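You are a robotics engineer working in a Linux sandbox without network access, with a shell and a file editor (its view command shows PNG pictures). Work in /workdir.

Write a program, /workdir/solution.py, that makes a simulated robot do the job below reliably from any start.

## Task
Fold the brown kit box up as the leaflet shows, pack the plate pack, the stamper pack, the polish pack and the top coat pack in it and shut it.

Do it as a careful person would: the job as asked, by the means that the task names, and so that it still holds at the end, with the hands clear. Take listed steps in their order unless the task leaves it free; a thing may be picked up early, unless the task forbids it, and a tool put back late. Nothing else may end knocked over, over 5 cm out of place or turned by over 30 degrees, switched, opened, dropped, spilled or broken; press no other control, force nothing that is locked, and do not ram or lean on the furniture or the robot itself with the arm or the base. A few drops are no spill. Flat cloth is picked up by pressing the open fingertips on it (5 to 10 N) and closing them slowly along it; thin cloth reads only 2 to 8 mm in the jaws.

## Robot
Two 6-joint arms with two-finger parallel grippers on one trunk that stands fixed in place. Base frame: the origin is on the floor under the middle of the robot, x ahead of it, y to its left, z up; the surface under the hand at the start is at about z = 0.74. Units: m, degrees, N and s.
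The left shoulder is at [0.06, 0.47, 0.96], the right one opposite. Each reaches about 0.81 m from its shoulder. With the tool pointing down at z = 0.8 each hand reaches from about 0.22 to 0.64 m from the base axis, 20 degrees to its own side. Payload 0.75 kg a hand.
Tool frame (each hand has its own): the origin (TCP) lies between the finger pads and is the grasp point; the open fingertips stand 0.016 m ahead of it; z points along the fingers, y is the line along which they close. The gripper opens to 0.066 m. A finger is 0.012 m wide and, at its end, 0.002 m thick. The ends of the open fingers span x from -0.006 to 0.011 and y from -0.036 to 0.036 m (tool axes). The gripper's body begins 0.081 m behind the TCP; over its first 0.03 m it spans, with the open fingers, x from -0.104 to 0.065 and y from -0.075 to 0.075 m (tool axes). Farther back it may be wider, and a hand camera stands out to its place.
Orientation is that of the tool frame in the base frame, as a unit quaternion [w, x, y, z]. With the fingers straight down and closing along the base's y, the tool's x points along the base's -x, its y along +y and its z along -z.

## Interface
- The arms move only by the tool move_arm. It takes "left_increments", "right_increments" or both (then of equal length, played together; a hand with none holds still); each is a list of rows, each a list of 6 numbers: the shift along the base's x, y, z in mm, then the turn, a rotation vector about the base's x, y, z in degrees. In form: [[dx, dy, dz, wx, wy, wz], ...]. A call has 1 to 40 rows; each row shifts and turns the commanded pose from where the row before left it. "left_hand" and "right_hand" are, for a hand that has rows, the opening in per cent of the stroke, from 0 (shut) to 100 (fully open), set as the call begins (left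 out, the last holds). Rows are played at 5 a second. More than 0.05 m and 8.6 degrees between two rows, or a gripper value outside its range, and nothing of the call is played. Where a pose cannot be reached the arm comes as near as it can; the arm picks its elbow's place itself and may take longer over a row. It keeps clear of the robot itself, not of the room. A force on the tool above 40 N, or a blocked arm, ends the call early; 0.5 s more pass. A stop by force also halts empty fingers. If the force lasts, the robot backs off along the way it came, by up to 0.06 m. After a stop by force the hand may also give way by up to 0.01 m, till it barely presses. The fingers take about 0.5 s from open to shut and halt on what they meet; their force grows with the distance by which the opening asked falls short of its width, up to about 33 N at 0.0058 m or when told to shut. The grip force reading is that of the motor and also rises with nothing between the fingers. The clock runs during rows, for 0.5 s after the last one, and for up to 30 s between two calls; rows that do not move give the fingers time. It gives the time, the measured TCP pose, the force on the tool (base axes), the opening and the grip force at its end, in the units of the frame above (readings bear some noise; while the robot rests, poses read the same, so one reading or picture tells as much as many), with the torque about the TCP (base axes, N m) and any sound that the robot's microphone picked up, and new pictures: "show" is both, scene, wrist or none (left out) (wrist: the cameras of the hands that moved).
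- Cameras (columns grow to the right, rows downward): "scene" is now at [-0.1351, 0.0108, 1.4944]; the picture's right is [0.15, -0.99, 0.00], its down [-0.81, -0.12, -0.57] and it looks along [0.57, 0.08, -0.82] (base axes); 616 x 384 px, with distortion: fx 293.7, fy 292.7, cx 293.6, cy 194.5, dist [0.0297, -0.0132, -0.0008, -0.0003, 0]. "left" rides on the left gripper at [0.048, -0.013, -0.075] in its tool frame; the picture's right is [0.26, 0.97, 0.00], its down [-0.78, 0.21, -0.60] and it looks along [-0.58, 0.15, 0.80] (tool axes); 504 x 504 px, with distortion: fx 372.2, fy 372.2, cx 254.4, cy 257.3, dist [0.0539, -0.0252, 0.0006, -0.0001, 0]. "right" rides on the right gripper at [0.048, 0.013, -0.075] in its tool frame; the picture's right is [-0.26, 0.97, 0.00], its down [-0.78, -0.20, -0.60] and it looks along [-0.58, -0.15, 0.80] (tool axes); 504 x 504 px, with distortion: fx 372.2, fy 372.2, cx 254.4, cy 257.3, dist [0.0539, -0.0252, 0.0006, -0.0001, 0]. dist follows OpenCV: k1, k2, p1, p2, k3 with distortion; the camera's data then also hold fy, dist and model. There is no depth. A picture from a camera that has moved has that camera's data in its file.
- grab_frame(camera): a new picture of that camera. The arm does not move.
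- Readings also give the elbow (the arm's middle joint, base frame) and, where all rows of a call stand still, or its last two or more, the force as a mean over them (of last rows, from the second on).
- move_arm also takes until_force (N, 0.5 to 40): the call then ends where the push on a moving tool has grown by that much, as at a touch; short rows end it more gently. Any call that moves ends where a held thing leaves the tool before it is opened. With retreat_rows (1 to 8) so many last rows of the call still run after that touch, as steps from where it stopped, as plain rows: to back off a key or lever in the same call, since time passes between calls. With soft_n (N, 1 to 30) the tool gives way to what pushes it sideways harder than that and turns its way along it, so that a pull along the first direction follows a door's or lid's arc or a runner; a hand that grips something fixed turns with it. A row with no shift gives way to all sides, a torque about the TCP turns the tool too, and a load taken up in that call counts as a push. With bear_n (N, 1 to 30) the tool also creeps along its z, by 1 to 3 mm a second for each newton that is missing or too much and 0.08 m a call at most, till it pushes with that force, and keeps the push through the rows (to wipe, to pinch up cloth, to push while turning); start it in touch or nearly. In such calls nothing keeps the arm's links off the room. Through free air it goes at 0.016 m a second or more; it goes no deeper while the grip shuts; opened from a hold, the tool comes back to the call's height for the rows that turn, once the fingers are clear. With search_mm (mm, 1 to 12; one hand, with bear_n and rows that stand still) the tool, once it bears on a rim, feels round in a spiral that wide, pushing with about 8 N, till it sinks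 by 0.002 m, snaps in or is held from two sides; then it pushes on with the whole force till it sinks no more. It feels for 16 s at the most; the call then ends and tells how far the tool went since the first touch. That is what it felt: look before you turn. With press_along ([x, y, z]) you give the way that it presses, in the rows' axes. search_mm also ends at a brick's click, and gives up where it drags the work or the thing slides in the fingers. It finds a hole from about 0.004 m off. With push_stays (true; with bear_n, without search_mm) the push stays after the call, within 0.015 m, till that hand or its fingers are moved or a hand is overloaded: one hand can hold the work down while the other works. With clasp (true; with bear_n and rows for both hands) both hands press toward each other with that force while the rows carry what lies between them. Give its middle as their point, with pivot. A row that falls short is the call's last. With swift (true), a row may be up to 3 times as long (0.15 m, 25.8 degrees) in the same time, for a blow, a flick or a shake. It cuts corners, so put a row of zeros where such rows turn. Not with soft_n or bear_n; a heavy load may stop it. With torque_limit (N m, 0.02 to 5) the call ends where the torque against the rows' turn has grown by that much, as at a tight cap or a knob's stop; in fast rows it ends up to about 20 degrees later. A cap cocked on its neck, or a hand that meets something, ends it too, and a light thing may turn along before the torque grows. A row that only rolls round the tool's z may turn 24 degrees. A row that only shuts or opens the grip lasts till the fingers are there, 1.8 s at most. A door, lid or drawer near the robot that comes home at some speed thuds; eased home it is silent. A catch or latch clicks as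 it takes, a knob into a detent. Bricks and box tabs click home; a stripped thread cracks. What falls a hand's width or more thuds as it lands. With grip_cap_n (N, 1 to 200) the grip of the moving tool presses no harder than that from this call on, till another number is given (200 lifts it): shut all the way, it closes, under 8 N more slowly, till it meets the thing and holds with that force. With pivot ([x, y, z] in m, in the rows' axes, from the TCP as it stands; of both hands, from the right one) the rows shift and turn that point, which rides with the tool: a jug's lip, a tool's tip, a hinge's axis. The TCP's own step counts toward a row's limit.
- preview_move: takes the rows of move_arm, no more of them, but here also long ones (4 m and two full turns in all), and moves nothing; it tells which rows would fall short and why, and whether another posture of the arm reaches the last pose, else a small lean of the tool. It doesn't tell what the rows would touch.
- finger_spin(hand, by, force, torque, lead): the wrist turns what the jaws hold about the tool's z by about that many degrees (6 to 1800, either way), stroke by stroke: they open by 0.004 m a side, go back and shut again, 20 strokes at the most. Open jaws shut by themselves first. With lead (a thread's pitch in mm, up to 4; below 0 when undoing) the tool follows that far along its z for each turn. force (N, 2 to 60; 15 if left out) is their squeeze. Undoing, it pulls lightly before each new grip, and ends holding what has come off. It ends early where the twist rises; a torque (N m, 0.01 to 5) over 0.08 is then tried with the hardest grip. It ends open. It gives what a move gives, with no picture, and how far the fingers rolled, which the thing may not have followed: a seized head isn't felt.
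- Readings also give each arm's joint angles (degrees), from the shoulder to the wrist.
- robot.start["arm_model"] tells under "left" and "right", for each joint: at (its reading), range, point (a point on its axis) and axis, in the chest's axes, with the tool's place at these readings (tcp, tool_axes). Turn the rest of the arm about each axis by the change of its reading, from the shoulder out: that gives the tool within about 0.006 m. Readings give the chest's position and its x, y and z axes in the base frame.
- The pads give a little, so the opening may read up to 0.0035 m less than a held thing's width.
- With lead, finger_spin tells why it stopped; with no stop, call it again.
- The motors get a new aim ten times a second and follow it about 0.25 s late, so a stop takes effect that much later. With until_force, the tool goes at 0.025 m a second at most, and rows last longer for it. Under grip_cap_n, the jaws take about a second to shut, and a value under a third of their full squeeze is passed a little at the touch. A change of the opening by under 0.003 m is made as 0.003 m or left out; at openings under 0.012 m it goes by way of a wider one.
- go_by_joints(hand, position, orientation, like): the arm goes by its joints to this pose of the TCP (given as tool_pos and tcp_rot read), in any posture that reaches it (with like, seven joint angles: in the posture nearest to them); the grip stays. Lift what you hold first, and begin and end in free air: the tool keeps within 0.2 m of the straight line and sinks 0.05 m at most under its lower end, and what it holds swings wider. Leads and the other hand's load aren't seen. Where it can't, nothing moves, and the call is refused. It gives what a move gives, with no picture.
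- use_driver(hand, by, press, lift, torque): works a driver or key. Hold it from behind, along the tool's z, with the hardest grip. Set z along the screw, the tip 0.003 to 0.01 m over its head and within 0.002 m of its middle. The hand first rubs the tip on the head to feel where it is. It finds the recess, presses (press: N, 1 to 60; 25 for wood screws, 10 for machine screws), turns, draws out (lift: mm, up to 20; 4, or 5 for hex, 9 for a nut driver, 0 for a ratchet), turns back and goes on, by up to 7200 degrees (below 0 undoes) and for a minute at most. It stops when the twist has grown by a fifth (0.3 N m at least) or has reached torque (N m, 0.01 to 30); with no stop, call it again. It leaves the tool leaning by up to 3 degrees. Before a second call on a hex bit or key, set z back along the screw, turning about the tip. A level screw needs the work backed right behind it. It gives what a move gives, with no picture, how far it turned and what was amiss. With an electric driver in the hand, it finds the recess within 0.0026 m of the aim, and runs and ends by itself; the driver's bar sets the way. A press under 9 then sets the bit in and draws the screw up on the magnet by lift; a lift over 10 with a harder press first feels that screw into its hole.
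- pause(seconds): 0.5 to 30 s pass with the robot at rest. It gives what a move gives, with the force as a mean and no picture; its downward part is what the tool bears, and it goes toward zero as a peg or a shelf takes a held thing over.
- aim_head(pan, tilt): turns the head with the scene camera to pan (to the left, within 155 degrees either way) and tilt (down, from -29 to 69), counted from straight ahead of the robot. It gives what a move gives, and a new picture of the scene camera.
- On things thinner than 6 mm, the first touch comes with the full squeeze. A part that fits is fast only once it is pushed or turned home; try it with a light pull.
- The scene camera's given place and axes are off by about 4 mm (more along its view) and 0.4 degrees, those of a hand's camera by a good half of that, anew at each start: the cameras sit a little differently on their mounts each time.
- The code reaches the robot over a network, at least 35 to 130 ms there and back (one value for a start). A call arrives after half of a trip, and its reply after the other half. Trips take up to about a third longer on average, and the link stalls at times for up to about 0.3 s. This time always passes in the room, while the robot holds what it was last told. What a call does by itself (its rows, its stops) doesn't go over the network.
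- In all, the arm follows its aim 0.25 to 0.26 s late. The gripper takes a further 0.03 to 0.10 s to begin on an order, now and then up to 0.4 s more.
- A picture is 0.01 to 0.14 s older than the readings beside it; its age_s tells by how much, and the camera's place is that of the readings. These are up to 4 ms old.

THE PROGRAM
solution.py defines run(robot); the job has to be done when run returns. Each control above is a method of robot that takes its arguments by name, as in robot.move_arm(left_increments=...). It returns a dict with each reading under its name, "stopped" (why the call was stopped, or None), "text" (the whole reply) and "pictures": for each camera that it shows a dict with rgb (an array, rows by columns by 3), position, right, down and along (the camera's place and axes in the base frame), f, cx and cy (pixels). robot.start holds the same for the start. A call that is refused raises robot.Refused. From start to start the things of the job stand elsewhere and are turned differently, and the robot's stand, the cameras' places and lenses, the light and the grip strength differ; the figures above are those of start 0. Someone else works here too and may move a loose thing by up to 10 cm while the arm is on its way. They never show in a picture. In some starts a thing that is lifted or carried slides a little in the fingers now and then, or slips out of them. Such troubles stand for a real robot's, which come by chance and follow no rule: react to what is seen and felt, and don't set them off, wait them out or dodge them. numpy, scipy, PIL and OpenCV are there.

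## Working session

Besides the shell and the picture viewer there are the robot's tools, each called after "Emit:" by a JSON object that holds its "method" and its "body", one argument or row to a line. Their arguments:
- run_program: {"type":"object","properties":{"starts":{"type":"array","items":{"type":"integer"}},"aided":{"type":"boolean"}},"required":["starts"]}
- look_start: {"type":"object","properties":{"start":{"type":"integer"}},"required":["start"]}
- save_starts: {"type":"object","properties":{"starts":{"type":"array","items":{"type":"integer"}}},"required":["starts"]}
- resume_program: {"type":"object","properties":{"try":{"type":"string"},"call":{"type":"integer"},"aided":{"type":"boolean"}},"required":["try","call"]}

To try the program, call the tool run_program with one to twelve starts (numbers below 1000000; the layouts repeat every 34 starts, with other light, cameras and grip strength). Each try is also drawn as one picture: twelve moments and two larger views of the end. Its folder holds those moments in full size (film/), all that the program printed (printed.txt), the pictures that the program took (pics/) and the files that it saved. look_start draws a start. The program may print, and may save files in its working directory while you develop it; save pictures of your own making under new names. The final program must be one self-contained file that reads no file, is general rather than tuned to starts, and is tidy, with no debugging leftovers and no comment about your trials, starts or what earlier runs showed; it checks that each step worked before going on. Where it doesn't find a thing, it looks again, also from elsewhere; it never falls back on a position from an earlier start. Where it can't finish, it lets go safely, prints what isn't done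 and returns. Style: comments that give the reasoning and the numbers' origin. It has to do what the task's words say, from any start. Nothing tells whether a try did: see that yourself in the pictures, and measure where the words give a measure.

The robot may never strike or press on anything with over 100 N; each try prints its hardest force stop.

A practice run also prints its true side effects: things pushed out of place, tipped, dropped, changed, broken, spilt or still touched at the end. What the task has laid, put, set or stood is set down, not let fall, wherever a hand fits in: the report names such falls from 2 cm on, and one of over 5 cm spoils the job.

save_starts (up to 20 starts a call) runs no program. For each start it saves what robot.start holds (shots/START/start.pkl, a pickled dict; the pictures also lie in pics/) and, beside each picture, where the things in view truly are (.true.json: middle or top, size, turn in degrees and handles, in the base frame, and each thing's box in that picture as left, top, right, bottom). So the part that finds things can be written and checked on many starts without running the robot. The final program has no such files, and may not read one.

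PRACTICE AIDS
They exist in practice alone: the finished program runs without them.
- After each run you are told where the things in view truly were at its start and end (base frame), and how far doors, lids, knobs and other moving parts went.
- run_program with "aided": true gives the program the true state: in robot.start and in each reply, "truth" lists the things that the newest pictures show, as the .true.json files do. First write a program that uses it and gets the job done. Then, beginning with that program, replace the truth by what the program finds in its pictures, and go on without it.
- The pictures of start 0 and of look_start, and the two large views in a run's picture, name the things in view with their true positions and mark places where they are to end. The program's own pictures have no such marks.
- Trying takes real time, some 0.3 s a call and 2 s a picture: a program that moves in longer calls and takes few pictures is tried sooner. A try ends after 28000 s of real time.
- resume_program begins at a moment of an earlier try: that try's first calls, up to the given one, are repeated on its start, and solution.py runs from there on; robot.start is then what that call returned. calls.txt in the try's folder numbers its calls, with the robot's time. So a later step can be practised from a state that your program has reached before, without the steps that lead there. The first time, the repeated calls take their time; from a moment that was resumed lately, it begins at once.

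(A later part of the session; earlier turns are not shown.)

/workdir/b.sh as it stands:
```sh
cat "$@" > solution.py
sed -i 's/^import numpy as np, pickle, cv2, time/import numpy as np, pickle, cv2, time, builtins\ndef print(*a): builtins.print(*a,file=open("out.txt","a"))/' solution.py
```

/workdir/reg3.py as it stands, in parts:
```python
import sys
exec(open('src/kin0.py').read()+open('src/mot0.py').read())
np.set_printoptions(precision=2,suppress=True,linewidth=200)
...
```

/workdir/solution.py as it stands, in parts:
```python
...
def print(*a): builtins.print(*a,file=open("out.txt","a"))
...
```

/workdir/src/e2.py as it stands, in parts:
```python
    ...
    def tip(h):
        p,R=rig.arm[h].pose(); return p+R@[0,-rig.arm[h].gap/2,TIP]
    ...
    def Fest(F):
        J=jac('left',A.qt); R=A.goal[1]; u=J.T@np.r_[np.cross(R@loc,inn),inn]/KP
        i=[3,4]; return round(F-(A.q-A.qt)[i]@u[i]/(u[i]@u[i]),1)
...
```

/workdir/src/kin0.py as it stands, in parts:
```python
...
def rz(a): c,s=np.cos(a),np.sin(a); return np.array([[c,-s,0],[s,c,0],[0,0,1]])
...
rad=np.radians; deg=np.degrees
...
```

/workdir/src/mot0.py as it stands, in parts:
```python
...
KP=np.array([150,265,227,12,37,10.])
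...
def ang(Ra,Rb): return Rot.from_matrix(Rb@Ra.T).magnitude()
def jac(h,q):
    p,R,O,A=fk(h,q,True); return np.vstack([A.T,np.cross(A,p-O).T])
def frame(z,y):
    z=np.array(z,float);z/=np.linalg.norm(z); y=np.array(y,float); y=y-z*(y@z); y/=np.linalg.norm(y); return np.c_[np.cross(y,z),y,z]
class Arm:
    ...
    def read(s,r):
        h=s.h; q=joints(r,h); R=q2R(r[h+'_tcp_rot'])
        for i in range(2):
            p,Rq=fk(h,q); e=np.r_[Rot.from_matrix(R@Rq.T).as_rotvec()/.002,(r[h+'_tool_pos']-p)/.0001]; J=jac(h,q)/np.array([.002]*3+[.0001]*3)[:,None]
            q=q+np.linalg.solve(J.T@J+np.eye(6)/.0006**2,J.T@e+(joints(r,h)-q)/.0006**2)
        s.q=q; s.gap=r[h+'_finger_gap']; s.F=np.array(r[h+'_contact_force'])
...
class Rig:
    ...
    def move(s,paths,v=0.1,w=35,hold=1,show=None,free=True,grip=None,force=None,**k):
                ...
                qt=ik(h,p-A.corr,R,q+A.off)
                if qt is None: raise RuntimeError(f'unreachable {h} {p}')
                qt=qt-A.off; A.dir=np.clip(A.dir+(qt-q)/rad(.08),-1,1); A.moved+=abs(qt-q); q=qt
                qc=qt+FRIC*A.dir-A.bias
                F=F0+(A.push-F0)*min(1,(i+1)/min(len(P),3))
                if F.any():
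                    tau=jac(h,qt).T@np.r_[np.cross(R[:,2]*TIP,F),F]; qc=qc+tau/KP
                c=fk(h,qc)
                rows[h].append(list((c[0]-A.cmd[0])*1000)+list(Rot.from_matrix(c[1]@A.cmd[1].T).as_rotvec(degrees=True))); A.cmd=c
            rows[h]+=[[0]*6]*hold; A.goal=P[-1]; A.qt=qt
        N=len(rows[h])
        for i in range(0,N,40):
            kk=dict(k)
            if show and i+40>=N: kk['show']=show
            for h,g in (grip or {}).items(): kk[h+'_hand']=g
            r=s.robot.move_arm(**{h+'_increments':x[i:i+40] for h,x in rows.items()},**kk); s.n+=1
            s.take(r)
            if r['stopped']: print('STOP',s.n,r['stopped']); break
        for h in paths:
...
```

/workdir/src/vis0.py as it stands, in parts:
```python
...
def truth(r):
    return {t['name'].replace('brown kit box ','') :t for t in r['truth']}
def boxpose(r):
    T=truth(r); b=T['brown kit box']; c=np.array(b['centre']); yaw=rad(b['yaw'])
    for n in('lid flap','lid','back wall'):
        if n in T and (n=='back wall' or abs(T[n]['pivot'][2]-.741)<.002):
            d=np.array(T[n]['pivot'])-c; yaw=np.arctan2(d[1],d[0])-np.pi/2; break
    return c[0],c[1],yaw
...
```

```bash
cd /workdir && cat src/vis0.py src/e2.py && ls . runs v start0 start0/pics
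```

```text
def proj(p,P):
    d=P-p['position']; x=d@p['right']; y=d@p['down']; z=d@p['along']
    x=x/z;y=y/z;k1,k2,p1,p2,k3=p['dist'];r2=x*x+y*y;s=1+k1*r2+k2*r2*r2+k3*r2**3
    return np.stack([p['cx']+p['f']*(x*s+2*p1*x*y+p2*(r2+2*x*x)),p['cy']+p['fy']*(y*s+p1*(r2+2*y*y)+2*p2*x*y)],-1)
from scipy.ndimage import map_coordinates
np.set_printoptions(precision=2,suppress=True,linewidth=200)
half=[(0,-201.0),(32,-201),(34,-203),(67,-203),(69,-201),(86.3,-201.0),(89.3,-146.5),(93,-146.5),(93.5,-151),(132,-151),(141.7,-131),(141.7,-91.3),(143.2,-91.3),(143.2,93),(141.7,93),(141.7,129),(132,148),(93.5,148),(89,147),(89,151.5),(103,157),(117,173),(130,200),(130,308),(88.5,325),(88,329),(85,329),(72,373),(0,373)]
OUT=np.array(half+[(-x,y) for x,y in half[-2:0:-1]])/1000
def brown(rgb):
    a=cv2.GaussianBlur(rgb.astype(np.float32),(0,0),0.8)+4
    return (a[...,0]-a[...,2])/(a[...,0]+a[...,2]), a.mean(2)
def samples(step=0.004):
    P=[];N=[]
    for a,b in zip(OUT,np.roll(OUT,-1,0)):
        L=np.linalg.norm(b-a)
        if L<0.01: continue
        n=int(L/step); t=(np.arange(n)+.5)/n
        P.append(a+t[:,None]*(b-a)); d=(b-a)/L; N.append(np.tile([d[1],-d[0]],(n,1)))
    return np.vstack(P),np.vstack(N)
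def moved(p,x,c):
    R=Rot.from_rotvec(x[:3]).as_matrix(); q=dict(p)
    for k in('right','down','along'): q[k]=R@p[k]
    q['position']=c+R@(p['position']-c)+x[3:]; return q
def fit(p,pose,tcp):
    b,v=brown(p['rgb']); P,N=samples(); R=rz(pose[2])
    P3=np.c_[P,P[:,0]*0+.0012]@R.T+[pose[0],pose[1],.74]; N3=np.c_[N,N[:,0]*0]@R.T
    dark=cv2.dilate((v<55).astype(np.uint8),np.ones((7,7)))
    x=np.zeros(6)
    for it,rng in enumerate([40,40,30,20,12,8,5,4,3,3]):
        q=moved(p,x,tcp); uv=proj(q,P3); 
        T3=np.cross([0,0,1],N3); t=proj(q,P3+T3*.001)-uv; t/=np.linalg.norm(t,axis=1)[:,None]; n=np.c_[t[:,1],-t[:,0]]
        n*=np.sign(((proj(q,P3+N3*.001)-uv)*n).sum(1))[:,None]
        ok=(uv>3).all(1)&(uv<500).all(1)&((P3-q['position'])@q['along']>.03)
        s=np.arange(-rng-3,rng+3.1,.5); S=uv[:,None]+s[None,:,None]*n[:,None]
        B=map_coordinates(b,[S[...,1],S[...,0]],order=1,mode='nearest'); V=map_coordinates(v,[S[...,1],S[...,0]],order=1,mode='nearest'); Dk=map_coordinates(dark,[S[...,1],S[...,0]],order=0,cval=1)
        g=(B[:,:-6]-B[:,6:])*(Dk[:,3:-3]==0)*(B[:,6:]<b0(b,v)-.09); k=g.argmax(1); i=np.arange(len(k)); ok&=(g[i,k]>.06)&(k>0)&(k<g.shape[1]-1)
        kk=np.clip(k,1,g.shape[1]-2); den=g[i,kk-1]-2*g[i,kk]+g[i,kk+1]; d=s[3:-3][k]+.25*(g[i,kk-1]-g[i,kk+1])/np.where(den<0,den,-1)
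        if ok.sum()<25: return None
        J=np.stack([((proj(moved(p,x+np.eye(6)[j]*1e-5,tcp),P3)-uv)*n).sum(1)/1e-5 for j in range(6)],1)[ok]; r=d[ok]
        dx=np.zeros(6); W0=np.diag([1/.06]*3+[1/.008]*3)**2
        for k in range(10):
            e=r-J@dx; sg=max(.6,rng/6); w=1/(1+(e/sg)**2)/sg**2
            H=J.T@(J*w[:,None])+W0; dx=np.linalg.solve(H,J.T@(w*r)-W0@x)
        x+=dx
    return x,np.sqrt(np.diag(np.linalg.inv(H))),np.median(abs(e)),ok.sum(),proj(moved(p,x,tcp),P3),ok,H-W0,W0
def b0(b,v): return np.percentile(b[v>70],90)

def truth(r):
    return {t['name'].replace('brown kit box ','') :t for t in r['truth']}
def boxpose(r):
    T=truth(r); b=T['brown kit box']; c=np.array(b['centre']); yaw=rad(b['yaw'])
    for n in('lid flap','lid','back wall'):
        if n in T and (n=='back wall' or abs(T[n]['pivot'][2]-.741)<.002):
            d=np.array(T[n]['pivot'])-c; yaw=np.arctan2(d[1],d[0])-np.pi/2; break
    return c[0],c[1],yaw
def angs(r):
    T=truth(r); b=T.get('brown kit box',{})
    return ' '.join(f"{''.join(w[0] for w in n.split())}={t['now']:.0f}" for n,t in sorted(T.items()) if 'now' in t and abs(t['now'])>.5)+f" | {b.get('centre')} {b.get('yaw')} t{b.get('tilt')}"
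def calib(rig,h,pose,views):
    A=rig.arm[h]; H=np.eye(6)/rad(3)**2; g=np.zeros(6)
    for p,R in views:
        r=rig.go(h,p,R,show='wrist',v=.2,hold=2); pic=r['pictures'][h]; tcp=np.array(r[h+'_tool_pos'])
        o=fit(pic,pose,tcp)
        if o is None or o[2]>.5: print('bad view'); continue
        C=np.linalg.inv(o[6]+o[7])+np.diag([rad(.3)]*3+[.0015]*3)**2; J=jac(h,A.q); W=np.linalg.inv(C)
        H+=J.T@W@J; g+=J.T@W@o[0]; A.off=np.linalg.solve(H,g); A.goal=A.pose()
        print(h,'off',deg(A.off),'res',(o[0]-J@A.off)[3:]*1000,o[1][3:]*1000,o[2])
def run(robot):
    rig=Rig(robot); pose=boxpose(robot.start); B=rz(pose[2]); O=np.array([pose[0],pose[1],.74])
    W=lambda x,y,z=0: O+B@np.array([x,y,z])/1000
    ex,ey=B[:,0],B[:,1]
    sx=-1 if ex[0]>0 else 1
    rig.move({h:[(np.array([.33,.33*SIDE[h],.98]),DOWN)] for h in HANDS},v=.2)
    for h in HANDS:
        s=SIDE[h]
        calib(rig,h,pose,[(np.array([.33,.2*s,.95]),rz(-s*rad(a))@ry(rad(10))@DOWN) for a in (20,60)]+[(np.array([.36,.1*s,.88]),rz(-s*rad(40))@ry(rad(-10))@rz(rad(-s*10))@DOWN)])
        rig.go(h,[.33,.33*s,.95],DOWN,v=.2)
    def rep(tag,h='left'):
        r=robot.grab_frame(camera='scene'); rig.n+=1
        print(rig.n,tag,angs(r),h[0],(B.T@(tip(h)-O)*1000).round(1),rig.arm[h].F,deg(rig.arm[h].q-rig.arm[h].qt).round(1),round(deg(np.arcsin(-sx*ex@rig.arm[h].pose()[1][:,2])),1)); return r
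    def tip(h):
        p,R=rig.arm[h].pose(); return p+R@[0,-rig.arm[h].gap/2,TIP]
    Rr=frame([0.1,.45,-1],[-1,0.3,0])
    rig.go('right',W(-30*sx,30,30)-Rr[:,2]*TIP,Rr,grip={'right':0},tol=.002)
    rig.go('right',W(-30*sx,30,7)-Rr[:,2]*TIP,Rr,v=.03,free=False); rep('f0','right')
    rig.go('right',W(-30*sx,30,5)-Rr[:,2]*TIP,Rr,v=.03,free=False,force={'right':[0,0,-25]}); r=rep('f','right')
    inn=-sx*ex
    loc=np.array([0,-.033,TIP])


    name='right side' if sx>0 else 'left side'
    A=rig.arm['left']
    def Fest(F):
        J=jac('left',A.qt); R=A.goal[1]; u=J.T@np.r_[np.cross(R@loc,inn),inn]/KP
        i=[3,4]; return round(F-(A.q-A.qt)[i]@u[i]/(u[i]@u[i]),1)
    for a,F,v in ((10,3,.02),(10,5,.02),(6,4,.02),(15,4,.02),(20,4,.02),(10,4,.06),(10,2,.02),(10,7,.02),(25,4,.02),(6,6,.06),(15,6,.06),(10,4,.008)):
        pose=boxpose(r); B=rz(pose[2]); O=np.array([pose[0],pose[1],.74])
        RR=lambda a: frame(inn*np.sin(rad(a))+[0,0,-np.cos(rad(a))],inn)
        P=lambda x,z,a: (W(sx*x,10,z)-RR(a)@loc,RR(a))
        go=lambda x,z,a,**k: rig.go('left',*P(x,z,a),**k)
        T=lambda: (B.T@(tip('left')-O)*1000)[[0,2]].round(1)
        go(152,30,a,grip={'left':100}); go(152,10,a,tol=.001)
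        go(152,-1,a,v=.02,free=False); z0=T()[1]; o=f'a{a} F{F} v{v} z0={z0}'
        go(146,z0-.5,a,v=.02,free=False,force={'left':inn*(F+1.5)+[0,0,-1.5]}); x0=abs(T()[0]); o+=f' in {T()} {Fest(F+1.5)}'
        r=go(x0,z0,a,v=.02,free=False,force={'left':inn*F+[0,0,-1]},show='scene'); o+=f' set {T()} {Fest(F)} {truth(r)[name]["now"]}'
        for z in (6,14):
            r=go(x0-z*z/104,z0+z,a+z*.3,v=v,free=False,force={'left':inn*F},show='scene'); o+=f' | {T()} {Fest(F)} {truth(r)[name]["now"]}'
        r=go(156,z0+10,a,show='scene'); o+=f' rest {truth(r)[name]["now"]}'
        if truth(r)[name]["now"]>.1:
            go(156,30,a); go(135,30,a); go(135,0,a,v=.04,free=False); r=go(135,20,a,show='scene'); o+=f' flat {truth(r)[name]["now"]}'
        print(o,truth(r)['brown kit box']['centre'][:2])
.:
b.sh
fit1.pkl
fit1.py
geo.py
mont.py
mos.py
ortho.py
pics
poses.pkl
reg.py
reg2.py
reg3.py
runs
shots
solution.py
src
start0
top.py
v

runs:
003_start0
004_start1
004_start3
004_start8
005_start8
006_start8
007_start8
008_start8
009_start8

start0:
pics

start0/pics:
000_left.json
000_left.png
000_right.json
000_right.png
000_scene.json
000_scene.png

v:
a.png
b.png
m0.png
m1.png
m2.png
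m3.png
```

View /workdir/start0/pics/000_scene.png

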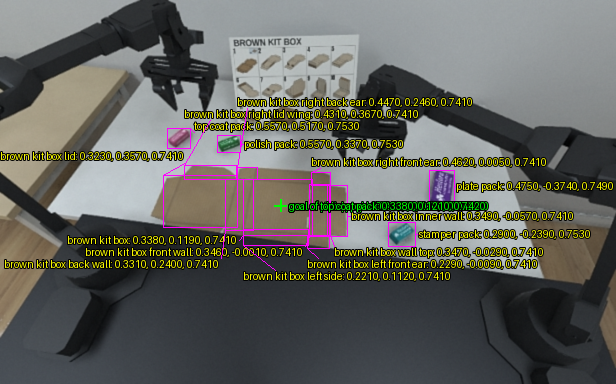

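```bash
cd /workdir && ls shots/8 shots/8/pics runs/009_start8 runs/009_start8/* | head -60; cat shots/8/pics/000_scene.true.json | head -c 5000
```

```text
runs/009_start8/calls.txt
runs/009_start8/film.png
runs/009_start8/out.txt
runs/009_start8/printed.txt
runs/009_start8/solution.py

runs/009_start8:
calls.txt
film
film.png
out.txt
pics
printed.txt
solution.py

runs/009_start8/film:
00_0s.png
01_6s.png
02_6s.png
03_12s.png
04_12s.png
05_19s.png
06_19s.png
07_24s.png
08_24s.png
09_27s.png
10_27s.png
11_27s.png

runs/009_start8/pics:
000_left.json
000_left.png
000_right.json
000_right.png
000_scene.json
000_scene.png
002_left.json
002_left.png
003_left.json
003_left.png
005_left.json
005_left.png
007_right.json
007_right.png
009_right.json
009_right.png
010_right.json
010_right.png
018_scene.json
018_scene.png

shots/8:
pics
start.pkl

shots/8/pics:
000_left.json
000_left.png
000_left.true.json
000_right.json
{"time_s": 0.0, "things": [{"name": "brown kit box", "centre": [0.405, -0.005, 0.741], "size": [0.182, 0.189, 0.002], "yaw": 168.0, "tilt": 0, "foot_top_z": [0.74, 0.742], "box": [266, 138, 340, 197]}, {"name": "plate pack", "centre": [0.509, -0.352, 0.75], "size": [0.125, 0.055, 0.018], "yaw": -180.0, "tilt": 2, "foot_top_z": [0.74, 0.76], "box": [402, 125, 428, 159]}, {"name": "brown kit box inside", "top": [0.405, -0.006, 0.742], "size": [0.156, 0.156], "yaw": 168.0}, {"name": "stamper pack", "centre": [0.364, -0.327, 0.755], "size": [0.06, 0.032, 0.026], "yaw": 160.0, "tilt": 0, "foot_top_z": [0.742, 0.768], "box": [405, 167, 423, 191]}, {"name": "polish pack", "centre": [0.44, 0.286, 0.753], "size": [0.07, 0.028, 0.026], "yaw": 135.0, "tilt": 0, "foot_top_z": [0.74, 0.766], "box": [198, 139, 223, 161]}, {"name": "top coat pack", "centre": [0.375, 0.421, 0.753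], "size": [0.07, 0.028, 0.026], "yaw": -165.0, "tilt": 0, "foot_top_z": [0.74, 0.766], "box": [156, 153, 168, 178]}, {"name": "brown kit box right front ear", "centre": [0.315, 0.138, 0.741], "handles": [[0.324, 0.159, 0.741]], "moves": "turns", "axis": [0.98, -0.2, 0.0], "pivot": [0.309, 0.109, 0.741], "now": -0.0, "shut_open": [90.0, 0.0], "box": [243, 179, 266, 198]}, {"name": "brown kit box wall top", "centre": [0.435, 0.141, 0.741], "moves": "turns", "axis": [0.98, -0.2, 0.0], "pivot": [0.435, 0.139, 0.741], "now": -0.0, "shut_open": [90.0, 0.0], "box": [248, 134, 267, 179]}, {"name": "brown kit box front wall", "centre": [0.43, 0.114, 0.741], "moves": "turns", "axis": [0.98, -0.2, 0.0], "pivot": [0.424, 0.088, 0.741], "now": -0.0, "shut_open": [90.0, 0.0], "box": [249, 134, 282, 183]}, {"name": "brown kit box inner wall", "centre": [0.441, 0.169, 0.741], "handles": [[0.445, 0.186, 0.741]], "moves": "turns", "axis": [0.98, -0.2, 0.0], "pivot": [0.436, 0.144, 0.741], "now": -0.0, "shut_open": [90.0, 0.0], "box": [232, 132, 265, 179]}, {"name": "brown kit box right back ear", "centre": [0.267, -0.099, 0.741], "handles": [[0.267, -0.12, 0.741]], "moves": "turns", "axis": [-0.98, 0.2, 0.0], "pivot": [0.272, -0.071, 0.741], "now": 0.0, "shut_open": [90.0, 0.0], "box": [325, 198, 347, 215]}, {"name": "brown kit box right side", "centre": [0.291, 0.019, 0.741], "moves": "turns", "axis": [0.2, 0.98, 0.0], "pivot": [0.316, 0.014, 0.741], "now": -0.0, "shut_open": [90.0, 0.0], "box": [261, 183, 328, 213]}, {"name": "brown kit box right lid wing", "centre": [0.251, -0.22, 0.741], "handles": [[0.232, -0.228, 0.741]], "moves": "turns", "axis": [0.2, 0.98, 0.0], "pivot": [0.272, -0.22, 0.741], "now": 0.0, "shut_open": [90.0, 0.0], "box": [348, 200, 410, 225]}, {"name": "brown kit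 box back wall", "centre": [0.381, -0.123, 0.741], "moves": "turns", "axis": [-0.98, 0.2, 0.0], "pivot": [0.386, -0.097, 0.741], "now": 0.0, "shut_open": [90.0, 0.0], "box": [329, 149, 356, 201]}, {"name": "brown kit box lid", "centre": [0.358, -0.238, 0.741], "moves": "turns", "axis": [-0.98, 0.2, 0.0], "pivot": [0.376, -0.148, 0.741], "now": -0.0, "shut_open": [90.0, 0.0], "box": [347, 153, 415, 215]}, {"name": "brown kit box left front ear", "centre": [0.544, 0.091, 0.741], "handles": [[0.538, 0.115, 0.741]], "moves": "turns", "axis": [0.98, -0.2, 0.0], "pivot": [0.539, 0.062, 0.741], "now": 0.0, "shut_open": [90.0, 0.0], "box": [266, 124, 287, 137]}]}
```

```bash
cd /workdir && python3 - <<'E'
s=open('src/mot0.py').read()
old=s[s.index("                rows[h].append(list((c[0]"):s.index("        N=len(rows[h])")]
new='''                rows[h].append(c)
            A.goal=P[-1]; A.qt=qt
        cmds=rows; rows={h:[] for h in cmds}
        for i in range(len(poses[h])):
            n=max(int(np.ceil(max(np.linalg.norm(c[i][0]-s.arm[h].cmd[0])/.048,deg(ang(c[i][1],s.arm[h].cmd[1]))/8.4,1e-3))) for h,c in cmds.items())
            for h,c in cmds.items():
                A=s.arm[h]; c=c[i]
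                rows[h]+=[list((c[0]-A.cmd[0])*1000/n)+list(Rot.from_matrix(c[1]@A.cmd[1].T).as_rotvec(degrees=True)/n)]*n; A.cmd=c
        for h in rows: rows[h]+=[[0]*6]*hold
'''
s=s.replace(old,new)
open('src/mot0.py','w').write(s)
E
sh b.sh src/kin0.py src/mot0.py src/vis0.py src/e2.py
```

```text
(no output)
```

Emit:
{"method": "run_program", "body": {
  "starts": [8],
  "aided": true
}}

```text
start 8: the program ran to its end; ended at 176 s after 141 calls; force stops 0; side effects: kit box is still touched; picture: runs/010_start8/film.png
truly, at the start (base frame, m): brown kit box middle [0.405, -0.005, 0.741], turned 168.0 degrees; plate pack middle [0.509, -0.352, 0.75], turned -180.0 degrees; brown kit box inside top [0.405, -0.006, 0.742], turned 168.0 degrees; stamper pack middle [0.364, -0.327, 0.755], turned 160.0 degrees; polish pack middle [0.44, 0.286, 0.753], turned 135.0 degrees; top coat pack middle [0.375, 0.421, 0.753], turned -165.0 degrees; brown kit box right front ear middle [0.315, 0.138, 0.741], turned to -0.0 degrees (shut 90.0, open 0.0); brown kit box wall top middle [0.435, 0.141, 0.741], turned to -0.0 degrees (shut 90.0, open 0.0); brown kit box front wall middle [0.43, 0.114, 0.741], turned to -0.0 degrees (shut 90.0, open 0.0); brown kit box inner wall middle [0.441, 0.169, 0.741], turned to -0.0 degrees (shut 90.0, open 0.0); brown kit box right back ear middle [0.267, -0.099, 0.741], turned to 0.0 degrees (shut 90.0, open 0.0); brown kit box right side middle [0.291, 0.019, 0.741], turned to -0.0 degrees (shut 90.0, open 0.0); brown kit box right lid wing middle [0.251, -0.22, 0.741], turned to 0.0 degrees (shut 90.0, open 0.0); brown kit box back wall middle [0.381, -0.123, 0.741], turned to 0.0 degrees (shut 90.0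, open 0.0); brown kit box lid middle [0.358, -0.238, 0.741], turned to -0.0 degrees (shut 90.0, open 0.0); brown kit box left front ear middle [0.544, 0.091, 0.741], turned to 0.0 degrees (shut 90.0, open 0.0)
truly, at the end (base frame, m): brown kit box middle [0.414, -0.01, 0.741], turned 167.0 degrees; plate pack middle [0.509, -0.356, 0.75], turned -176.0 degrees; brown kit box inside top [0.414, -0.011, 0.742], turned 167.0 degrees; stamper pack middle [0.363, -0.331, 0.755], turned 158.0 degrees; polish pack middle [0.44, 0.286, 0.753], turned 135.0 degrees; top coat pack middle [0.375, 0.421, 0.753], turned -165.0 degrees; brown kit box right side middle [0.3, 0.017, 0.741], turned to 0.0 degrees (shut 90.0, open 0.0); brown kit box back wall middle [0.386, -0.127, 0.741], turned to 0.0 degrees (shut 90.0, open 0.0); brown kit box left side middle [0.528, -0.037, 0.741], turned to 0.0 degrees (shut 90.0, open 0.0); brown kit box right back ear middle [0.273, -0.1, 0.741], turned to 0.0 degrees (shut 90.0, open 0.0); brown kit box left back ear middle [0.5, -0.154, 0.741], turned to 0.1 degrees (shut 90.0, open 0.0); brown kit box right front ear middle [0.328, 0.135, 0.741], turned to 0.1 degrees (shut 90.0, open 0.0); brown kit box front wall middle [0.442, 0.108, 0.741], turned to 0.1 degrees (shut 90.0, open 0.0); brown kit box left front ear middle [0.556, 0.081, 0.741], turned to 0.0 degrees (shut 90.0, open 0.0); brown kit box wall top middle [0.448, 0.135, 0.741], turned to -0.0 degrees (shut 90.0, open 0.0); brown kit box lid middle [0.359, -0.241, 0.741], turned to -0.0 degrees (shut 90.0, open 0.0)
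truly, parts that move: brown kit box right front ear turns from 90 (shut) to 0 (open) degrees: -0 at the start, -0 to 0.1 on the way, 0.1 at the end; brown kit box wall top turns from 90 (shut) to 0 (open) degrees: -0 at the start, -0 to -0 on the way, -0 at the end; brown kit box front wall turns from 90 (shut) to 0 (open) degrees: -0 at the start, -0 to 0.1 on the way, 0.1 at the end; brown kit box inner wall turns from 90 (shut) to 0 (open) degrees: -0 at the start, -0 to -0 on the way, -0 at the end; brown kit box right back ear turns from 90 (shut) to 0 (open) degrees: 0 at the start, 0 to 0 on the way, 0 at the end; brown kit box right side turns from 90 (shut) to 0 (open) degrees: -0 at the start, -0 to 10.6 on the way, 0 at the end; brown kit box right lid wing turns from 90 (shut) to 0 (open) degrees: 0 at the start, 0 to 0 on the way, 0 at the end; brown kit box back wall turns from 90 (shut) to 0 (open) degrees: 0 at the start, 0 to 0 on the way, 0 at the end
```

```bash
cd /workdir && tail -30 $(ls -d runs/* | tail -1)/out.txt
```

```text
left off [ 2.08 -1.42  2.29 -0.71 -4.08  4.77] res [-0.59 -0.06 -0.46] [0.64 0.55 0.75] 0.1073986431410112
left off [ 2.11 -1.51  2.53 -0.79 -4.18  4.96] res [-0.65  0.74 -0.56] [0.47 0.21 0.65] 0.14801753130948025
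left off [ 1.97 -1.3   2.56 -0.97 -4.4   4.79] res [ 2.23  3.   -6.34] [0.5  0.82 1.13] 0.1744364099703534
right off [-1.76  0.63 -1.58  1.89  2.11 -2.14] res [ 0.33 -0.02  0.15] [0.72 0.42 0.21] 0.17162966724554002
right off [-1.64  0.48 -1.43  1.98  2.07 -2.13] res [-1.21  0.29  0.44] [0.48 0.26 0.27] 0.1570727313219612
right off [-1.46  0.35 -1.25  2.01  1.99 -1.94] res [-2.87  1.79  1.45] [1.16 1.69 1.31] 0.07805581448282777
15 f0  | [0.405, -0.005, 0.741] 168.0 t0 r [-29.3  29.   10.6] [-6.6 -4.8  3.9] [ 0.2 -0.5  0.2 -0.2 -0.   0.2] 0.6
17 f  | [0.405, -0.005, 0.741] 168.0 t0 r [-28.1  30.5   6.7] [-2.9 -0.5 21.2] [ 0.5 -0.2 -0.4 -2.5  1.   0.2] 0.6
a10 F3 v0.02 z0=2.9 in [148.2   2.9] 2.4 set [148.3   2.9] 1.1 0.0 | [141.9  10.1] -0.2 0.0 | [136.5  17.3] -0.2 0.0 rest 0.0 [0.405, -0.005]
a10 F5 v0.02 z0=2.8 in [146.3   2.9] 3.0 set [146.3   2.9] 1.6 0.0 | [146.    4.1] 1.9 0.2 | [125.5  17.3] 0.3 0.0 rest 0.0 [0.408, -0.007]
a6 F4 v0.02 z0=3.0 in [148.1   2.6] 2.8 set [148.2   2.7] 1.3 0.0 | [148.2   3.1] 1.5 0.2 | [130.8  15.8] 0.3 0.1 rest 0.1 [0.408, -0.007]
a15 F4 v0.02 z0=3.2 in [148.6   2.9] 3.0 set [148.6   3.1] 1.7 0.0 | [138.4   9.8] 0.5 0.0 | [131.9  18.2] 0.4 0.0 rest 0.0 [0.409, -0.007]
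a20 F4 v0.02 z0=4.1 in [131.4   7.2] 1.1 set [120.4   7. ] 0.5 0.0 | [118.2  12.2] -0.3 0.0 | [117.4  20.6] 0.6 0.0 rest 0.0 [0.409, -0.007]
a10 F4 v0.06 z0=2.8 in [148.3   3. ] 2.9 set [148.4   2.8] 1.4 0.0 | [148.3   3.3] 1.6 0.0 | [135.6  15.7] 0.2 0.0 rest 0.0 [0.409, -0.008]
a10 F2 v0.02 z0=2.9 in [148.3   3. ] 1.9 set [148.5   3. ] 0.4 0.0 | [145.7   5.9] -0.2 0.0 | [138.5  14.1] 0.1 0.0 rest 0.0 [0.409, -0.008]
a10 F7 v0.02 z0=2.8 in [145.8   3. ] 3.4 set [145.7   3. ] 2.1 0.0 | [125.7   9.1] 0.3 0.0 | [119.1  19.8] 0.1 0.0 rest 0.0 [0.412, -0.009]
a25 F4 v0.02 z0=3.2 in [149.6   3.3] 3.3 set [149.7   3.1] 1.9 0.0 | [141.2  11.6] -0.1 0.0 | [135.9  19.9] 0.7 0.0 rest 0.0 [0.412, -0.009]
a6 F6 v0.06 z0=2.9 in [147.    2.9] 3.3 set [147.    2.9] 2.1 0.3 | [147.1   3.1] 2.8 0.7 | [146.4  11.9] 2.5 10.6 rest 0.0 [0.413, -0.01]
a15 F6 v0.06 z0=3.1 in [148.4   3. ] 2.9 set [148.3   3.2] 1.5 0.0 | [131.5  10.9] 0.5 0.0 | [130.4  19.5] 0.5 0.0 rest 0.0 [0.414, -0.01]
a10 F4 v0.008 z0=3.0 in [148.5   3. ] 2.8 set [148.5   3. ] 1.1 0.1 | [148.6   3.9] 1.3 1.2 | [135.2  15.5] 0.2 1.0 rest 1.0 flat 0.0 [0.414, -0.01]
```

```bash
cd /workdir && python3 - <<'E'
s=open('src/e2.py').read()
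i=s.index("    for a,F,v in")
s=s[:i]+'''    for a,F,D,v in ((10,4,15,.02),(6,4,15,.02),(15,4,15,.02),(20,4,20,.02),(10,4,8,.02),(10,4,25,.02),(10,5,15,.06),(6,5,8,.06),(15,5,25,.06),(10,3,15,.02),(30,4,25,.02),(4,5,20,.04)):
        pose=boxpose(r); B=rz(pose[2]); O=np.array([pose[0],pose[1],.74])
        RR=lambda a: frame(inn*np.sin(rad(a))+[0,0,-np.cos(rad(a))],inn)
        P=lambda x,z,a: (W(sx*x,10,z)-RR(a)@loc,RR(a))
        go=lambda x,z,a,**k: rig.go('left',*P(x,z,a),**k)
        T=lambda: (B.T@(tip('left')-O)*1000)[[0,2]].round(1)
        go(152,30,a,grip={'left':100}); go(152,10,a,tol=.001)
        go(152,-1,a,v=.02,free=False); z0=T()[1]; o=f'a{a} F{F} D{D} v{v} z0={z0}'
        go(146,z0-.5,a,v=.02,free=False,force={'left':inn*(F+1.5)+[0,0,-1.5]}); x0=abs(T()[0]); o+=f' in {T()} {Fest(F+1.5)}'
        r=go(x0,z0,a,v=.02,free=False,force={'left':inn*(F+1.5)+[0,0,-D]},show='scene',hold=3); o+=f' press {T()} {truth(r)[name]["now"]}'
        r=go(x0,z0,a,v=.02,free=False,force={'left':inn*(F+1)},show='scene'); o+=f' set {T()} {Fest(F+1)} {truth(r)[name]["now"]}'
        for z in (6,14):
            r=go(x0-z*z/104,z0+z,a+z*.3,v=v,free=False,force={'left':inn*F},show='scene'); o+=f' | {T()} {Fest(F)} {truth(r)[name]["now"]}'
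        r=go(156,z0+10,a,show='scene'); o+=f' rest {truth(r)[name]["now"]}'
        if truth(r)[name]["now"]>.1:
            go(156,30,a); go(135,30,a); go(135,0,a,v=.04,free=False); r=go(135,20,a,show='scene'); o+=f' flat {truth(r)[name]["now"]}'
        print(o,truth(r)['brown kit box']['centre'][:2])
'''
open('src/e2.py','w').write(s)
E
sh b.sh src/kin0.py src/mot0.py src/vis0.py src/e2.py
```

```text
(no output)
```

Emit:
{"method": "run_program", "body": {
  "starts": [8],
  "aided": true
}}

```text
start 8: the program ran to its end; ended at 201 s after 160 calls; force stops 0; side effects: kit box is still touched; picture: runs/011_start8/film.png
truly, at the start (base frame, m): brown kit box middle [0.405, -0.005, 0.741], turned 168.0 degrees; plate pack middle [0.509, -0.352, 0.75], turned -180.0 degrees; brown kit box inside top [0.405, -0.006, 0.742], turned 168.0 degrees; stamper pack middle [0.364, -0.327, 0.755], turned 160.0 degrees; polish pack middle [0.44, 0.286, 0.753], turned 135.0 degrees; top coat pack middle [0.375, 0.421, 0.753], turned -165.0 degrees; brown kit box right front ear middle [0.315, 0.138, 0.741], turned to -0.0 degrees (shut 90.0, open 0.0); brown kit box wall top middle [0.435, 0.141, 0.741], turned to -0.0 degrees (shut 90.0, open 0.0); brown kit box front wall middle [0.43, 0.114, 0.741], turned to -0.0 degrees (shut 90.0, open 0.0); brown kit box inner wall middle [0.441, 0.169, 0.741], turned to -0.0 degrees (shut 90.0, open 0.0); brown kit box right back ear middle [0.267, -0.099, 0.741], turned to 0.0 degrees (shut 90.0, open 0.0); brown kit box right side middle [0.291, 0.019, 0.741], turned to -0.0 degrees (shut 90.0, open 0.0); brown kit box right lid wing middle [0.251, -0.22, 0.741], turned to 0.0 degrees (shut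 90.0, open 0.0); brown kit box back wall middle [0.381, -0.123, 0.741], turned to 0.0 degrees (shut 90.0, open 0.0); brown kit box lid middle [0.358, -0.238, 0.741], turned to -0.0 degrees (shut 90.0, open 0.0); brown kit box left front ear middle [0.544, 0.091, 0.741], turned to 0.0 degrees (shut 90.0, open 0.0)
truly, at the end (base frame, m): brown kit box middle [0.411, -0.009, 0.741], turned 167.0 degrees; plate pack middle [0.51, -0.356, 0.75], turned -177.0 degrees; brown kit box inside top [0.411, -0.011, 0.742], turned 167.0 degrees; stamper pack middle [0.364, -0.331, 0.755], turned 159.0 degrees; polish pack middle [0.44, 0.286, 0.753], turned 135.0 degrees; top coat pack middle [0.375, 0.421, 0.753], turned -165.0 degrees; brown kit box right side middle [0.297, 0.016, 0.741], turned to 0.0 degrees (shut 90.0, open 0.0); brown kit box back wall middle [0.385, -0.127, 0.741], turned to 0.0 degrees (shut 90.0, open 0.0); brown kit box left side middle [0.526, -0.035, 0.741], turned to 0.0 degrees (shut 90.0, open 0.0); brown kit box right back ear middle [0.271, -0.101, 0.741], turned to 0.0 degrees (shut 90.0, open 0.0); brown kit box left back ear middle [0.499, -0.152, 0.741], turned to 0.0 degrees (shut 90.0, open 0.0); brown kit box right front ear middle [0.324, 0.135, 0.741], turned to 0.2 degrees (shut 90.0, open 0.0); brown kit box front wall middle [0.438, 0.108, 0.741], turned to 0.0 degrees (shut 90.0, open 0.0); brown kit box left front ear middle [0.552, 0.084, 0.741], turned to 0.0 degrees (shut 90.0, open 0.0); brown kit box wall top middle [0.444, 0.136, 0.741], turned to -0.0 degrees (shut 90.0, open 0.0); brown kit box lid middle [0.36, -0.241, 0.741], turned to -0.0 degrees (shut 90.0, open 0.0)
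truly, parts that move: brown kit box right front ear turns from 90 (shut) to 0 (open) degrees: -0 at the start, -0 to 0.2 on the way, 0.2 at the end; brown kit box wall top turns from 90 (shut) to 0 (open) degrees: -0 at the start, -0 to -0 on the way, -0 at the end; brown kit box front wall turns from 90 (shut) to 0 (open) degrees: -0 at the start, -0 to -0 on the way, 0 at the end; brown kit box inner wall turns from 90 (shut) to 0 (open) degrees: -0 at the start, -0 to -0 on the way, -0 at the end; brown kit box right back ear turns from 90 (shut) to 0 (open) degrees: 0 at the start, 0 to 0 on the way, 0 at the end; brown kit box right side turns from 90 (shut) to 0 (open) degrees: -0 at the start, -0.1 to 3 on the way, 0 at the end; brown kit box right lid wing turns from 90 (shut) to 0 (open) degrees: 0 at the start, 0 to 0 on the way, 0 at the end; brown kit box back wall turns from 90 (shut) to 0 (open) degrees: 0 at the start, 0 to 0 on the way, 0 at the end
```

```bash
cd /workdir && tail -12 $(ls -d runs/* | tail -1)/out.txt
```

```text
a10 F4 D15 v0.02 z0=4.8 in [124.4   8.5] 0.7 press [126.2   4.6] -0.0 set [106.8   6.9] 0.7 0.0 | [109.8  12.7] -0.1 0.0 | [107.9  21.1] 0.1 0.0 rest 0.0 [0.405, -0.005]
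a6 F4 D15 v0.02 z0=2.6 in [147.4   2.9] 2.6 press [147.3   2.9] -0.0 set [147.2   2.8] 2.1 0.1 | [147.2   3.9] 0.9 1.4 | [132.2  16. ] 0.3 1.1 rest 1.1 flat 0.0 [0.406, -0.006]
a15 F4 D15 v0.02 z0=3.1 in [148.6   3.2] 3.2 press [148.5   3.3] 0.0 set [148.5   3.6] 2.2 0.1 | [137.8  11.1] 0.4 0.0 | [132.8  20.4] 0.7 0.0 rest 0.0 [0.407, -0.006]
a20 F4 D20 v0.02 z0=3.2 in [149.6   3.3] 3.5 press [149.4   3.3] 0.0 set [140.8   5.5] 0.2 0.0 | [135.7  10. ] 0.1 0.0 | [134.1  19.1] 0.3 0.0 rest 0.0 [0.407, -0.006]
a10 F4 D8 v0.02 z0=3.0 in [148.5   3. ] 2.8 press [148.4   3. ] 0.0 set [148.5   3.1] 2.1 0.0 | [137.9   9.9] -0.1 0.1 | [132.2  18.6] -0.4 0.1 rest 0.1 [0.407, -0.006]
a10 F4 D25 v0.02 z0=3.0 in [148.3   3. ] 2.7 press [148.2   3.1] 0.0 set [148.3   3. ] 1.9 0.3 | [148.2   3.6] 1.2 0.2 | [133.   15.5] -0.2 0.0 rest 0.0 [0.407, -0.007]
a10 F5 D15 v0.06 z0=3.0 in [146.9   3. ] 3.3 press [146.9   3. ] 0.0 set [146.7   2.9] 3.0 0.0 | [129.8  10.8] 0.9 0.0 | [129.1  18.8] 0.5 0.0 rest 0.0 [0.409, -0.007]
a6 F5 D8 v0.06 z0=2.9 in [148.    2.9] 3.0 press [147.8   2.9] 0.2 set [147.8   2.8] 2.2 0.2 | [147.5   5. ] 2.4 2.6 | [126.9  17.6] 0.7 1.1 rest 1.1 flat 0.0 [0.409, -0.008]
a15 F5 D25 v0.06 z0=3.3 in [147.5   3.1] 3.3 press [147.2   3.3] -0.0 set [147.2   3.1] 2.6 0.3 | [128.5  11.5] 0.5 0.0 | [128.2  19.5] 0.1 0.0 rest 0.0 [0.411, -0.009]
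a10 F3 D15 v0.02 z0=3.0 in [148.7   3. ] 2.5 press [148.8   3.1] 0.0 set [148.6   4. ] 1.9 0.8 | [148.9   5.6] 1.1 3.0 | [137.2  15.2] 0.4 1.1 rest 1.1 flat 0.0 [0.411, -0.009]
a30 F4 D25 v0.02 z0=4.4 in [130.9  10.5] 2.3 press [133.4   4.9] -0.1 set [121.4   7.6] 0.3 0.0 | [118.4  13.1] 1.0 0.0 | [117.2  21.8] 0.3 0.0 rest 0.0 [0.411, -0.009]
a4 F5 D20 v0.04 z0=2.7 in [147.6   2.7] 3.0 press [147.4   2.9] -0.0 set [147.4   2.7] 2.7 0.1 | [147.4   2.7] 2.5 0.2 | [134.1  14. ] 0.4 0.0 rest 0.0 [0.411, -0.009]
```

```bash
cd /workdir && python3 - <<'E'
s=open('src/e2.py').read()
i=s.index("    for a,F,D,v in")
s=s[:i]+'''    for a,F in ((10,4),(6,4),(15,4),(3,5)):
        pose=boxpose(r); B=rz(pose[2]); O=np.array([pose[0],pose[1],.74])
        RR=lambda a: frame(inn*np.sin(rad(a))+[0,0,-np.cos(rad(a))],inn)
        P=lambda x,z,a: (W(sx*x,10,z)-RR(a)@loc,RR(a))
        go=lambda x,z,a,**k: rig.go('left',*P(x,z,a),**k)
        T=lambda: (B.T@(tip('left')-O)*1000).round(1)
        go(152,30,a,grip={'left':100}); go(152,10,a,tol=.001)
        go(152,-3,a,v=.02,free=False); z0=T()[2]; print(f'a{a} F{F} z0={z0}',deg(A.q-A.qt),A.F)
        go(147,z0-1,a,v=.02,free=False,force={'left':inn*(F)+[0,0,-1.5]}); x0=abs(T()[0]); print(f' in {T()} {Fest(F)}',deg(A.q-A.qt),A.F,deg(jac('left',A.qt).T@np.r_[np.cross(A.goal[1]@loc,inn),inn]/KP))
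        for z in range(0,26,1):
            r=go(147-z*z/104,z0+z,a,v=.02,free=False,force={'left':inn*F},show='scene',hold=0); an=truth(r)[name]["now"]; print(f' {z} {T()} {Fest(F)} {an} {52*np.sin(rad(an)):.1f}',deg(A.q-A.qt))
            if abs(T()[0])<x0-8-z*z/104: break
        r=go(156,z0+10,a,show='scene'); print(f' rest {truth(r)[name]["now"]}')
        if truth(r)[name]["now"]>.1:
            go(156,30,a); go(135,30,a); go(135,0,a,v=.04,free=False); r=go(135,20,a,show='scene')
'''
open('src/e2.py','w').write(s)
E
sh b.sh src/kin0.py src/mot0.py src/vis0.py src/e2.py
```

```text
(no output)
```

Emit:
{"method": "run_program", "body": {
  "starts": [8],
  "aided": true
}}

```text
start 8: the program ran to its end; ended at 94 s after 77 calls; force stops 0; side effects: kit box is still touched; picture: runs/012_start8/film.png
truly, at the start (base frame, m): brown kit box middle [0.405, -0.005, 0.741], turned 168.0 degrees; plate pack middle [0.509, -0.352, 0.75], turned -180.0 degrees; brown kit box inside top [0.405, -0.006, 0.742], turned 168.0 degrees; stamper pack middle [0.364, -0.327, 0.755], turned 160.0 degrees; polish pack middle [0.44, 0.286, 0.753], turned 135.0 degrees; top coat pack middle [0.375, 0.421, 0.753], turned -165.0 degrees; brown kit box right front ear middle [0.315, 0.138, 0.741], turned to -0.0 degrees (shut 90.0, open 0.0); brown kit box wall top middle [0.435, 0.141, 0.741], turned to -0.0 degrees (shut 90.0, open 0.0); brown kit box front wall middle [0.43, 0.114, 0.741], turned to -0.0 degrees (shut 90.0, open 0.0); brown kit box inner wall middle [0.441, 0.169, 0.741], turned to -0.0 degrees (shut 90.0, open 0.0); brown kit box right back ear middle [0.267, -0.099, 0.741], turned to 0.0 degrees (shut 90.0, open 0.0);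 brown kit box right side middle [0.291, 0.019, 0.741], turned to -0.0 degrees (shut 90.0, open 0.0); brown kit box right lid wing middle [0.251, -0.22, 0.741], turned to 0.0 degrees (shut 90.0, open 0.0); brown kit box back wall middle [0.381, -0.123, 0.741], turned to 0.0 degrees (shut 90.0, open 0.0); brown kit box lid middle [0.358, -0.238, 0.741], turned to -0.0 degrees (shut 90.0, open 0.0); brown kit box left front ear middle [0.544, 0.091, 0.741], turned to 0.0 degrees (shut 90.0, open 0.0)
truly, at the end (base frame, m): brown kit box middle [0.406, -0.006, 0.741], turned 168.0 degrees; plate pack middle [0.509, -0.353, 0.75], turned -179.0 degrees; brown kit box inside top [0.406, -0.007, 0.742], turned 168.0 degrees; stamper pack middle [0.364, -0.328, 0.755], turned 160.0 degrees; polish pack middle [0.44, 0.286, 0.753], turned 135.0 degrees; top coat pack middle [0.375, 0.421, 0.753], turned -165.0 degrees; brown kit box right side middle [0.292, 0.018, 0.741], turned to 0.0 degrees (shut 90.0, open 0.0); brown kit box back wall middle [0.382, -0.124, 0.741], turned to 0.0 degrees (shut 90.0, open 0.0); brown kit box left side middle [0.521, -0.03, 0.741], turned to 0.0 degrees (shut 90.0, open 0.0); brown kit box right back ear middle [0.267, -0.1, 0.741], turned to 0.0 degrees (shut 90.0, open 0.0); brown kit box left back ear middle [0.496, -0.148, 0.741], turned to 0.0 degrees (shut 90.0, open 0.0); brown kit box right front ear middle [0.317, 0.136, 0.741], turned to 0.0 degrees (shut 90.0, open 0.0); brown kit box front wall middle [0.431, 0.112, 0.741], turned to 0.0 degrees (shut 90.0, open 0.0); brown kit box left front ear middle [0.545, 0.089, 0.741], turned to 0.0 degrees (shut 90.0, open 0.0); brown kit box wall top middle [0.437, 0.14, 0.741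], turned to -0.0 degrees (shut 90.0, open 0.0); brown kit box lid middle [0.358, -0.239, 0.741], turned to -0.0 degrees (shut 90.0, open 0.0)
truly, parts that move: brown kit box right front ear turns from 90 (shut) to 0 (open) degrees: -0 at the start, -0 to -0 on the way, 0 at the end; brown kit box wall top turns from 90 (shut) to 0 (open) degrees: -0 at the start, -0 to -0 on the way, -0 at the end; brown kit box front wall turns from 90 (shut) to 0 (open) degrees: -0 at the start, -0 to -0 on the way, 0 at the end; brown kit box inner wall turns from 90 (shut) to 0 (open) degrees: -0 at the start, -0 to -0 on the way, -0 at the end; brown kit box right back ear turns from 90 (shut) to 0 (open) degrees: 0 at the start, 0 to 0 on the way, 0 at the end; brown kit box right side turns from 90 (shut) to 0 (open) degrees: -0 at the start, -0 to 3.9 on the way, 0 at the end; brown kit box right lid wing turns from 90 (shut) to 0 (open) degrees: 0 at the start, 0 to 0 on the way, 0 at the end; brown kit box back wall turns from 90 (shut) to 0 (open) degrees: 0 at the start, 0 to 0 on the way, 0 at the end
```

```bash
cd /workdir && tail -n +9 $(ls -d runs/* | tail -1)/out.txt
```

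```text
a10 F4 z0=3.1 [-0.09 -0.68 -0.04 -0.24 -0.15  0.24] [-2.8  5.9  4.5]
 in [148.2  11.4   3.6] 2.2 [ 0.62 -0.39  0.47 -1.26 -0.54  0.11] [-9.7  9.3  1.4] [-0.15 -0.03 -0.06 -0.72 -0.17  0.01]
 0 [142.3   9.8   6. ] 1.2 0.0 0.0 [ 0.27 -0.29 -0.03 -2.1  -0.24  0.03]
 1 [131.3   4.6   6.9] 0.2 0.0 0.0 [-0.92 -0.17 -0.21 -2.71 -0.64  0.07]
 rest 0.0
a6 F4 z0=2.7 [ 0.07 -0.44 -0.42 -0.02  0.89  0.07] [-4.3  8.3 10. ]
 in [148.   11.8   2.8] 2.3 [ 0.68 -0.16  0.04 -1.25 -0.21 -0.3 ] [-11.3  12.8   5. ] [-0.15 -0.03 -0.06 -0.71 -0.2   0.  ]
 0 [147.9  12.    2.8] 2.2 0.1 0.1 [ 0.75  0.15 -0.36 -1.45  0.18  0.21]
 1 [147.7  11.8   2.7] 2.0 0.1 0.1 [ 0.76  0.27 -0.35 -1.54  0.07  0.14]
 2 [147.8  11.8   2.8] 2.0 0.2 0.2 [ 0.77  0.37 -0.34 -1.55 -0.04  0.15]
 3 [147.8  11.8   3. ] 1.9 0.3 0.3 [ 0.76  0.45 -0.31 -1.56 -0.17  0.17]
 4 [148.   10.9   3.5] 1.7 0.9 0.8 [ 0.78  0.4  -0.1  -1.68 -0.28  0.19]
 5 [147.8  10.3   3.5] 1.6 0.9 0.8 [ 0.78  0.49 -0.07 -1.79 -0.29  0.12]
 6 [147.8   9.9   3.7] 1.4 0.9 0.8 [ 0.79  0.58 -0.05 -1.89 -0.32  0.04]
 7 [147.9   9.2   4.6] 1.4 0.9 0.8 [ 0.78  0.56  0.   -1.92 -0.22  0.07]
 8 [134.4   0.6   7.5] 0.6 0.8 0.7 [-0.8   0.37 -0.04 -2.54 -0.22 -0.2 ]
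 rest 0.8
a15 F4 z0=2.7 [ 0.02 -0.67 -0.05  0.4   1.09 -0.65] [-4.1 10.  14.3]
 in [148.6  11.2   3.3] 2.8 [ 0.58 -0.16  0.01 -0.97  0.19 -0.38] [-11.8  15.4   3.8] [-0.15 -0.03 -0.06 -0.72 -0.14  0.01]
 0 [137.2   8.9   6.5] 1.3 0.0 0.0 [-0.3  -0.01 -0.68 -2.09  0.17 -0.24]
 rest 0.0
a3 F5 z0=2.7 [ 0.03 -0.58 -0.13  0.4   0.39 -0.09] [ 0.1  1.8 10.8]
 in [148.7  13.4   2.6] 3.0 [ 1.    0.03 -0.37 -1.54 -0.03 -0.57] [-15.6  16.5   7.6] [-0.15 -0.03 -0.06 -0.7  -0.21  0.  ]
 0 [148.5  13.3   2.6] 2.8 0.1 0.1 [ 1.01  0.12 -0.32 -1.66 -0.18 -0.17]
 1 [148.5  13.3   2.6] 2.6 0.1 0.1 [ 1.03  0.21 -0.29 -1.74 -0.3  -0.06]
 2 [148.4  13.2   2.6] 2.6 0.1 0.1 [ 1.02  0.32 -0.28 -1.75 -0.41 -0.04]
 3 [148.4  13.4   2.7] 2.5 0.2 0.2 [ 1.03  0.4  -0.23 -1.76 -0.59  0.06]
 4 [148.3  13.3   2.8] 2.4 0.3 0.3 [ 1.03  0.47 -0.17 -1.77 -0.75  0.08]
 5 [148.2  13.2   2.8] 2.2 0.5 0.5 [ 1.05  0.57 -0.15 -1.87 -0.87  0.09]
 6 [148.   13.1   3.3] 2.1 0.7 0.6 [ 1.05  0.6  -0.1  -1.91 -0.98  0.11]
 7 [147.8  13.1   4.2] 2.0 2.1 1.9 [ 1.07  0.6  -0.08 -2.01 -1.02  0.13]
 8 [147.8  13.1   5.2] 2.0 3.1 2.8 [ 1.09  0.58 -0.04 -2.01 -1.04  0.15]
 9 [147.9  12.7   6. ] 2.0 3.9 3.5 [ 1.09  0.59 -0.01 -2.02 -0.99  0.17]
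 10 [130.1   0.9   9.5] 0.6 1.1 1.0 [-0.92  0.31 -0.06 -3.1  -0.94  0.09]
 rest 1.1
```

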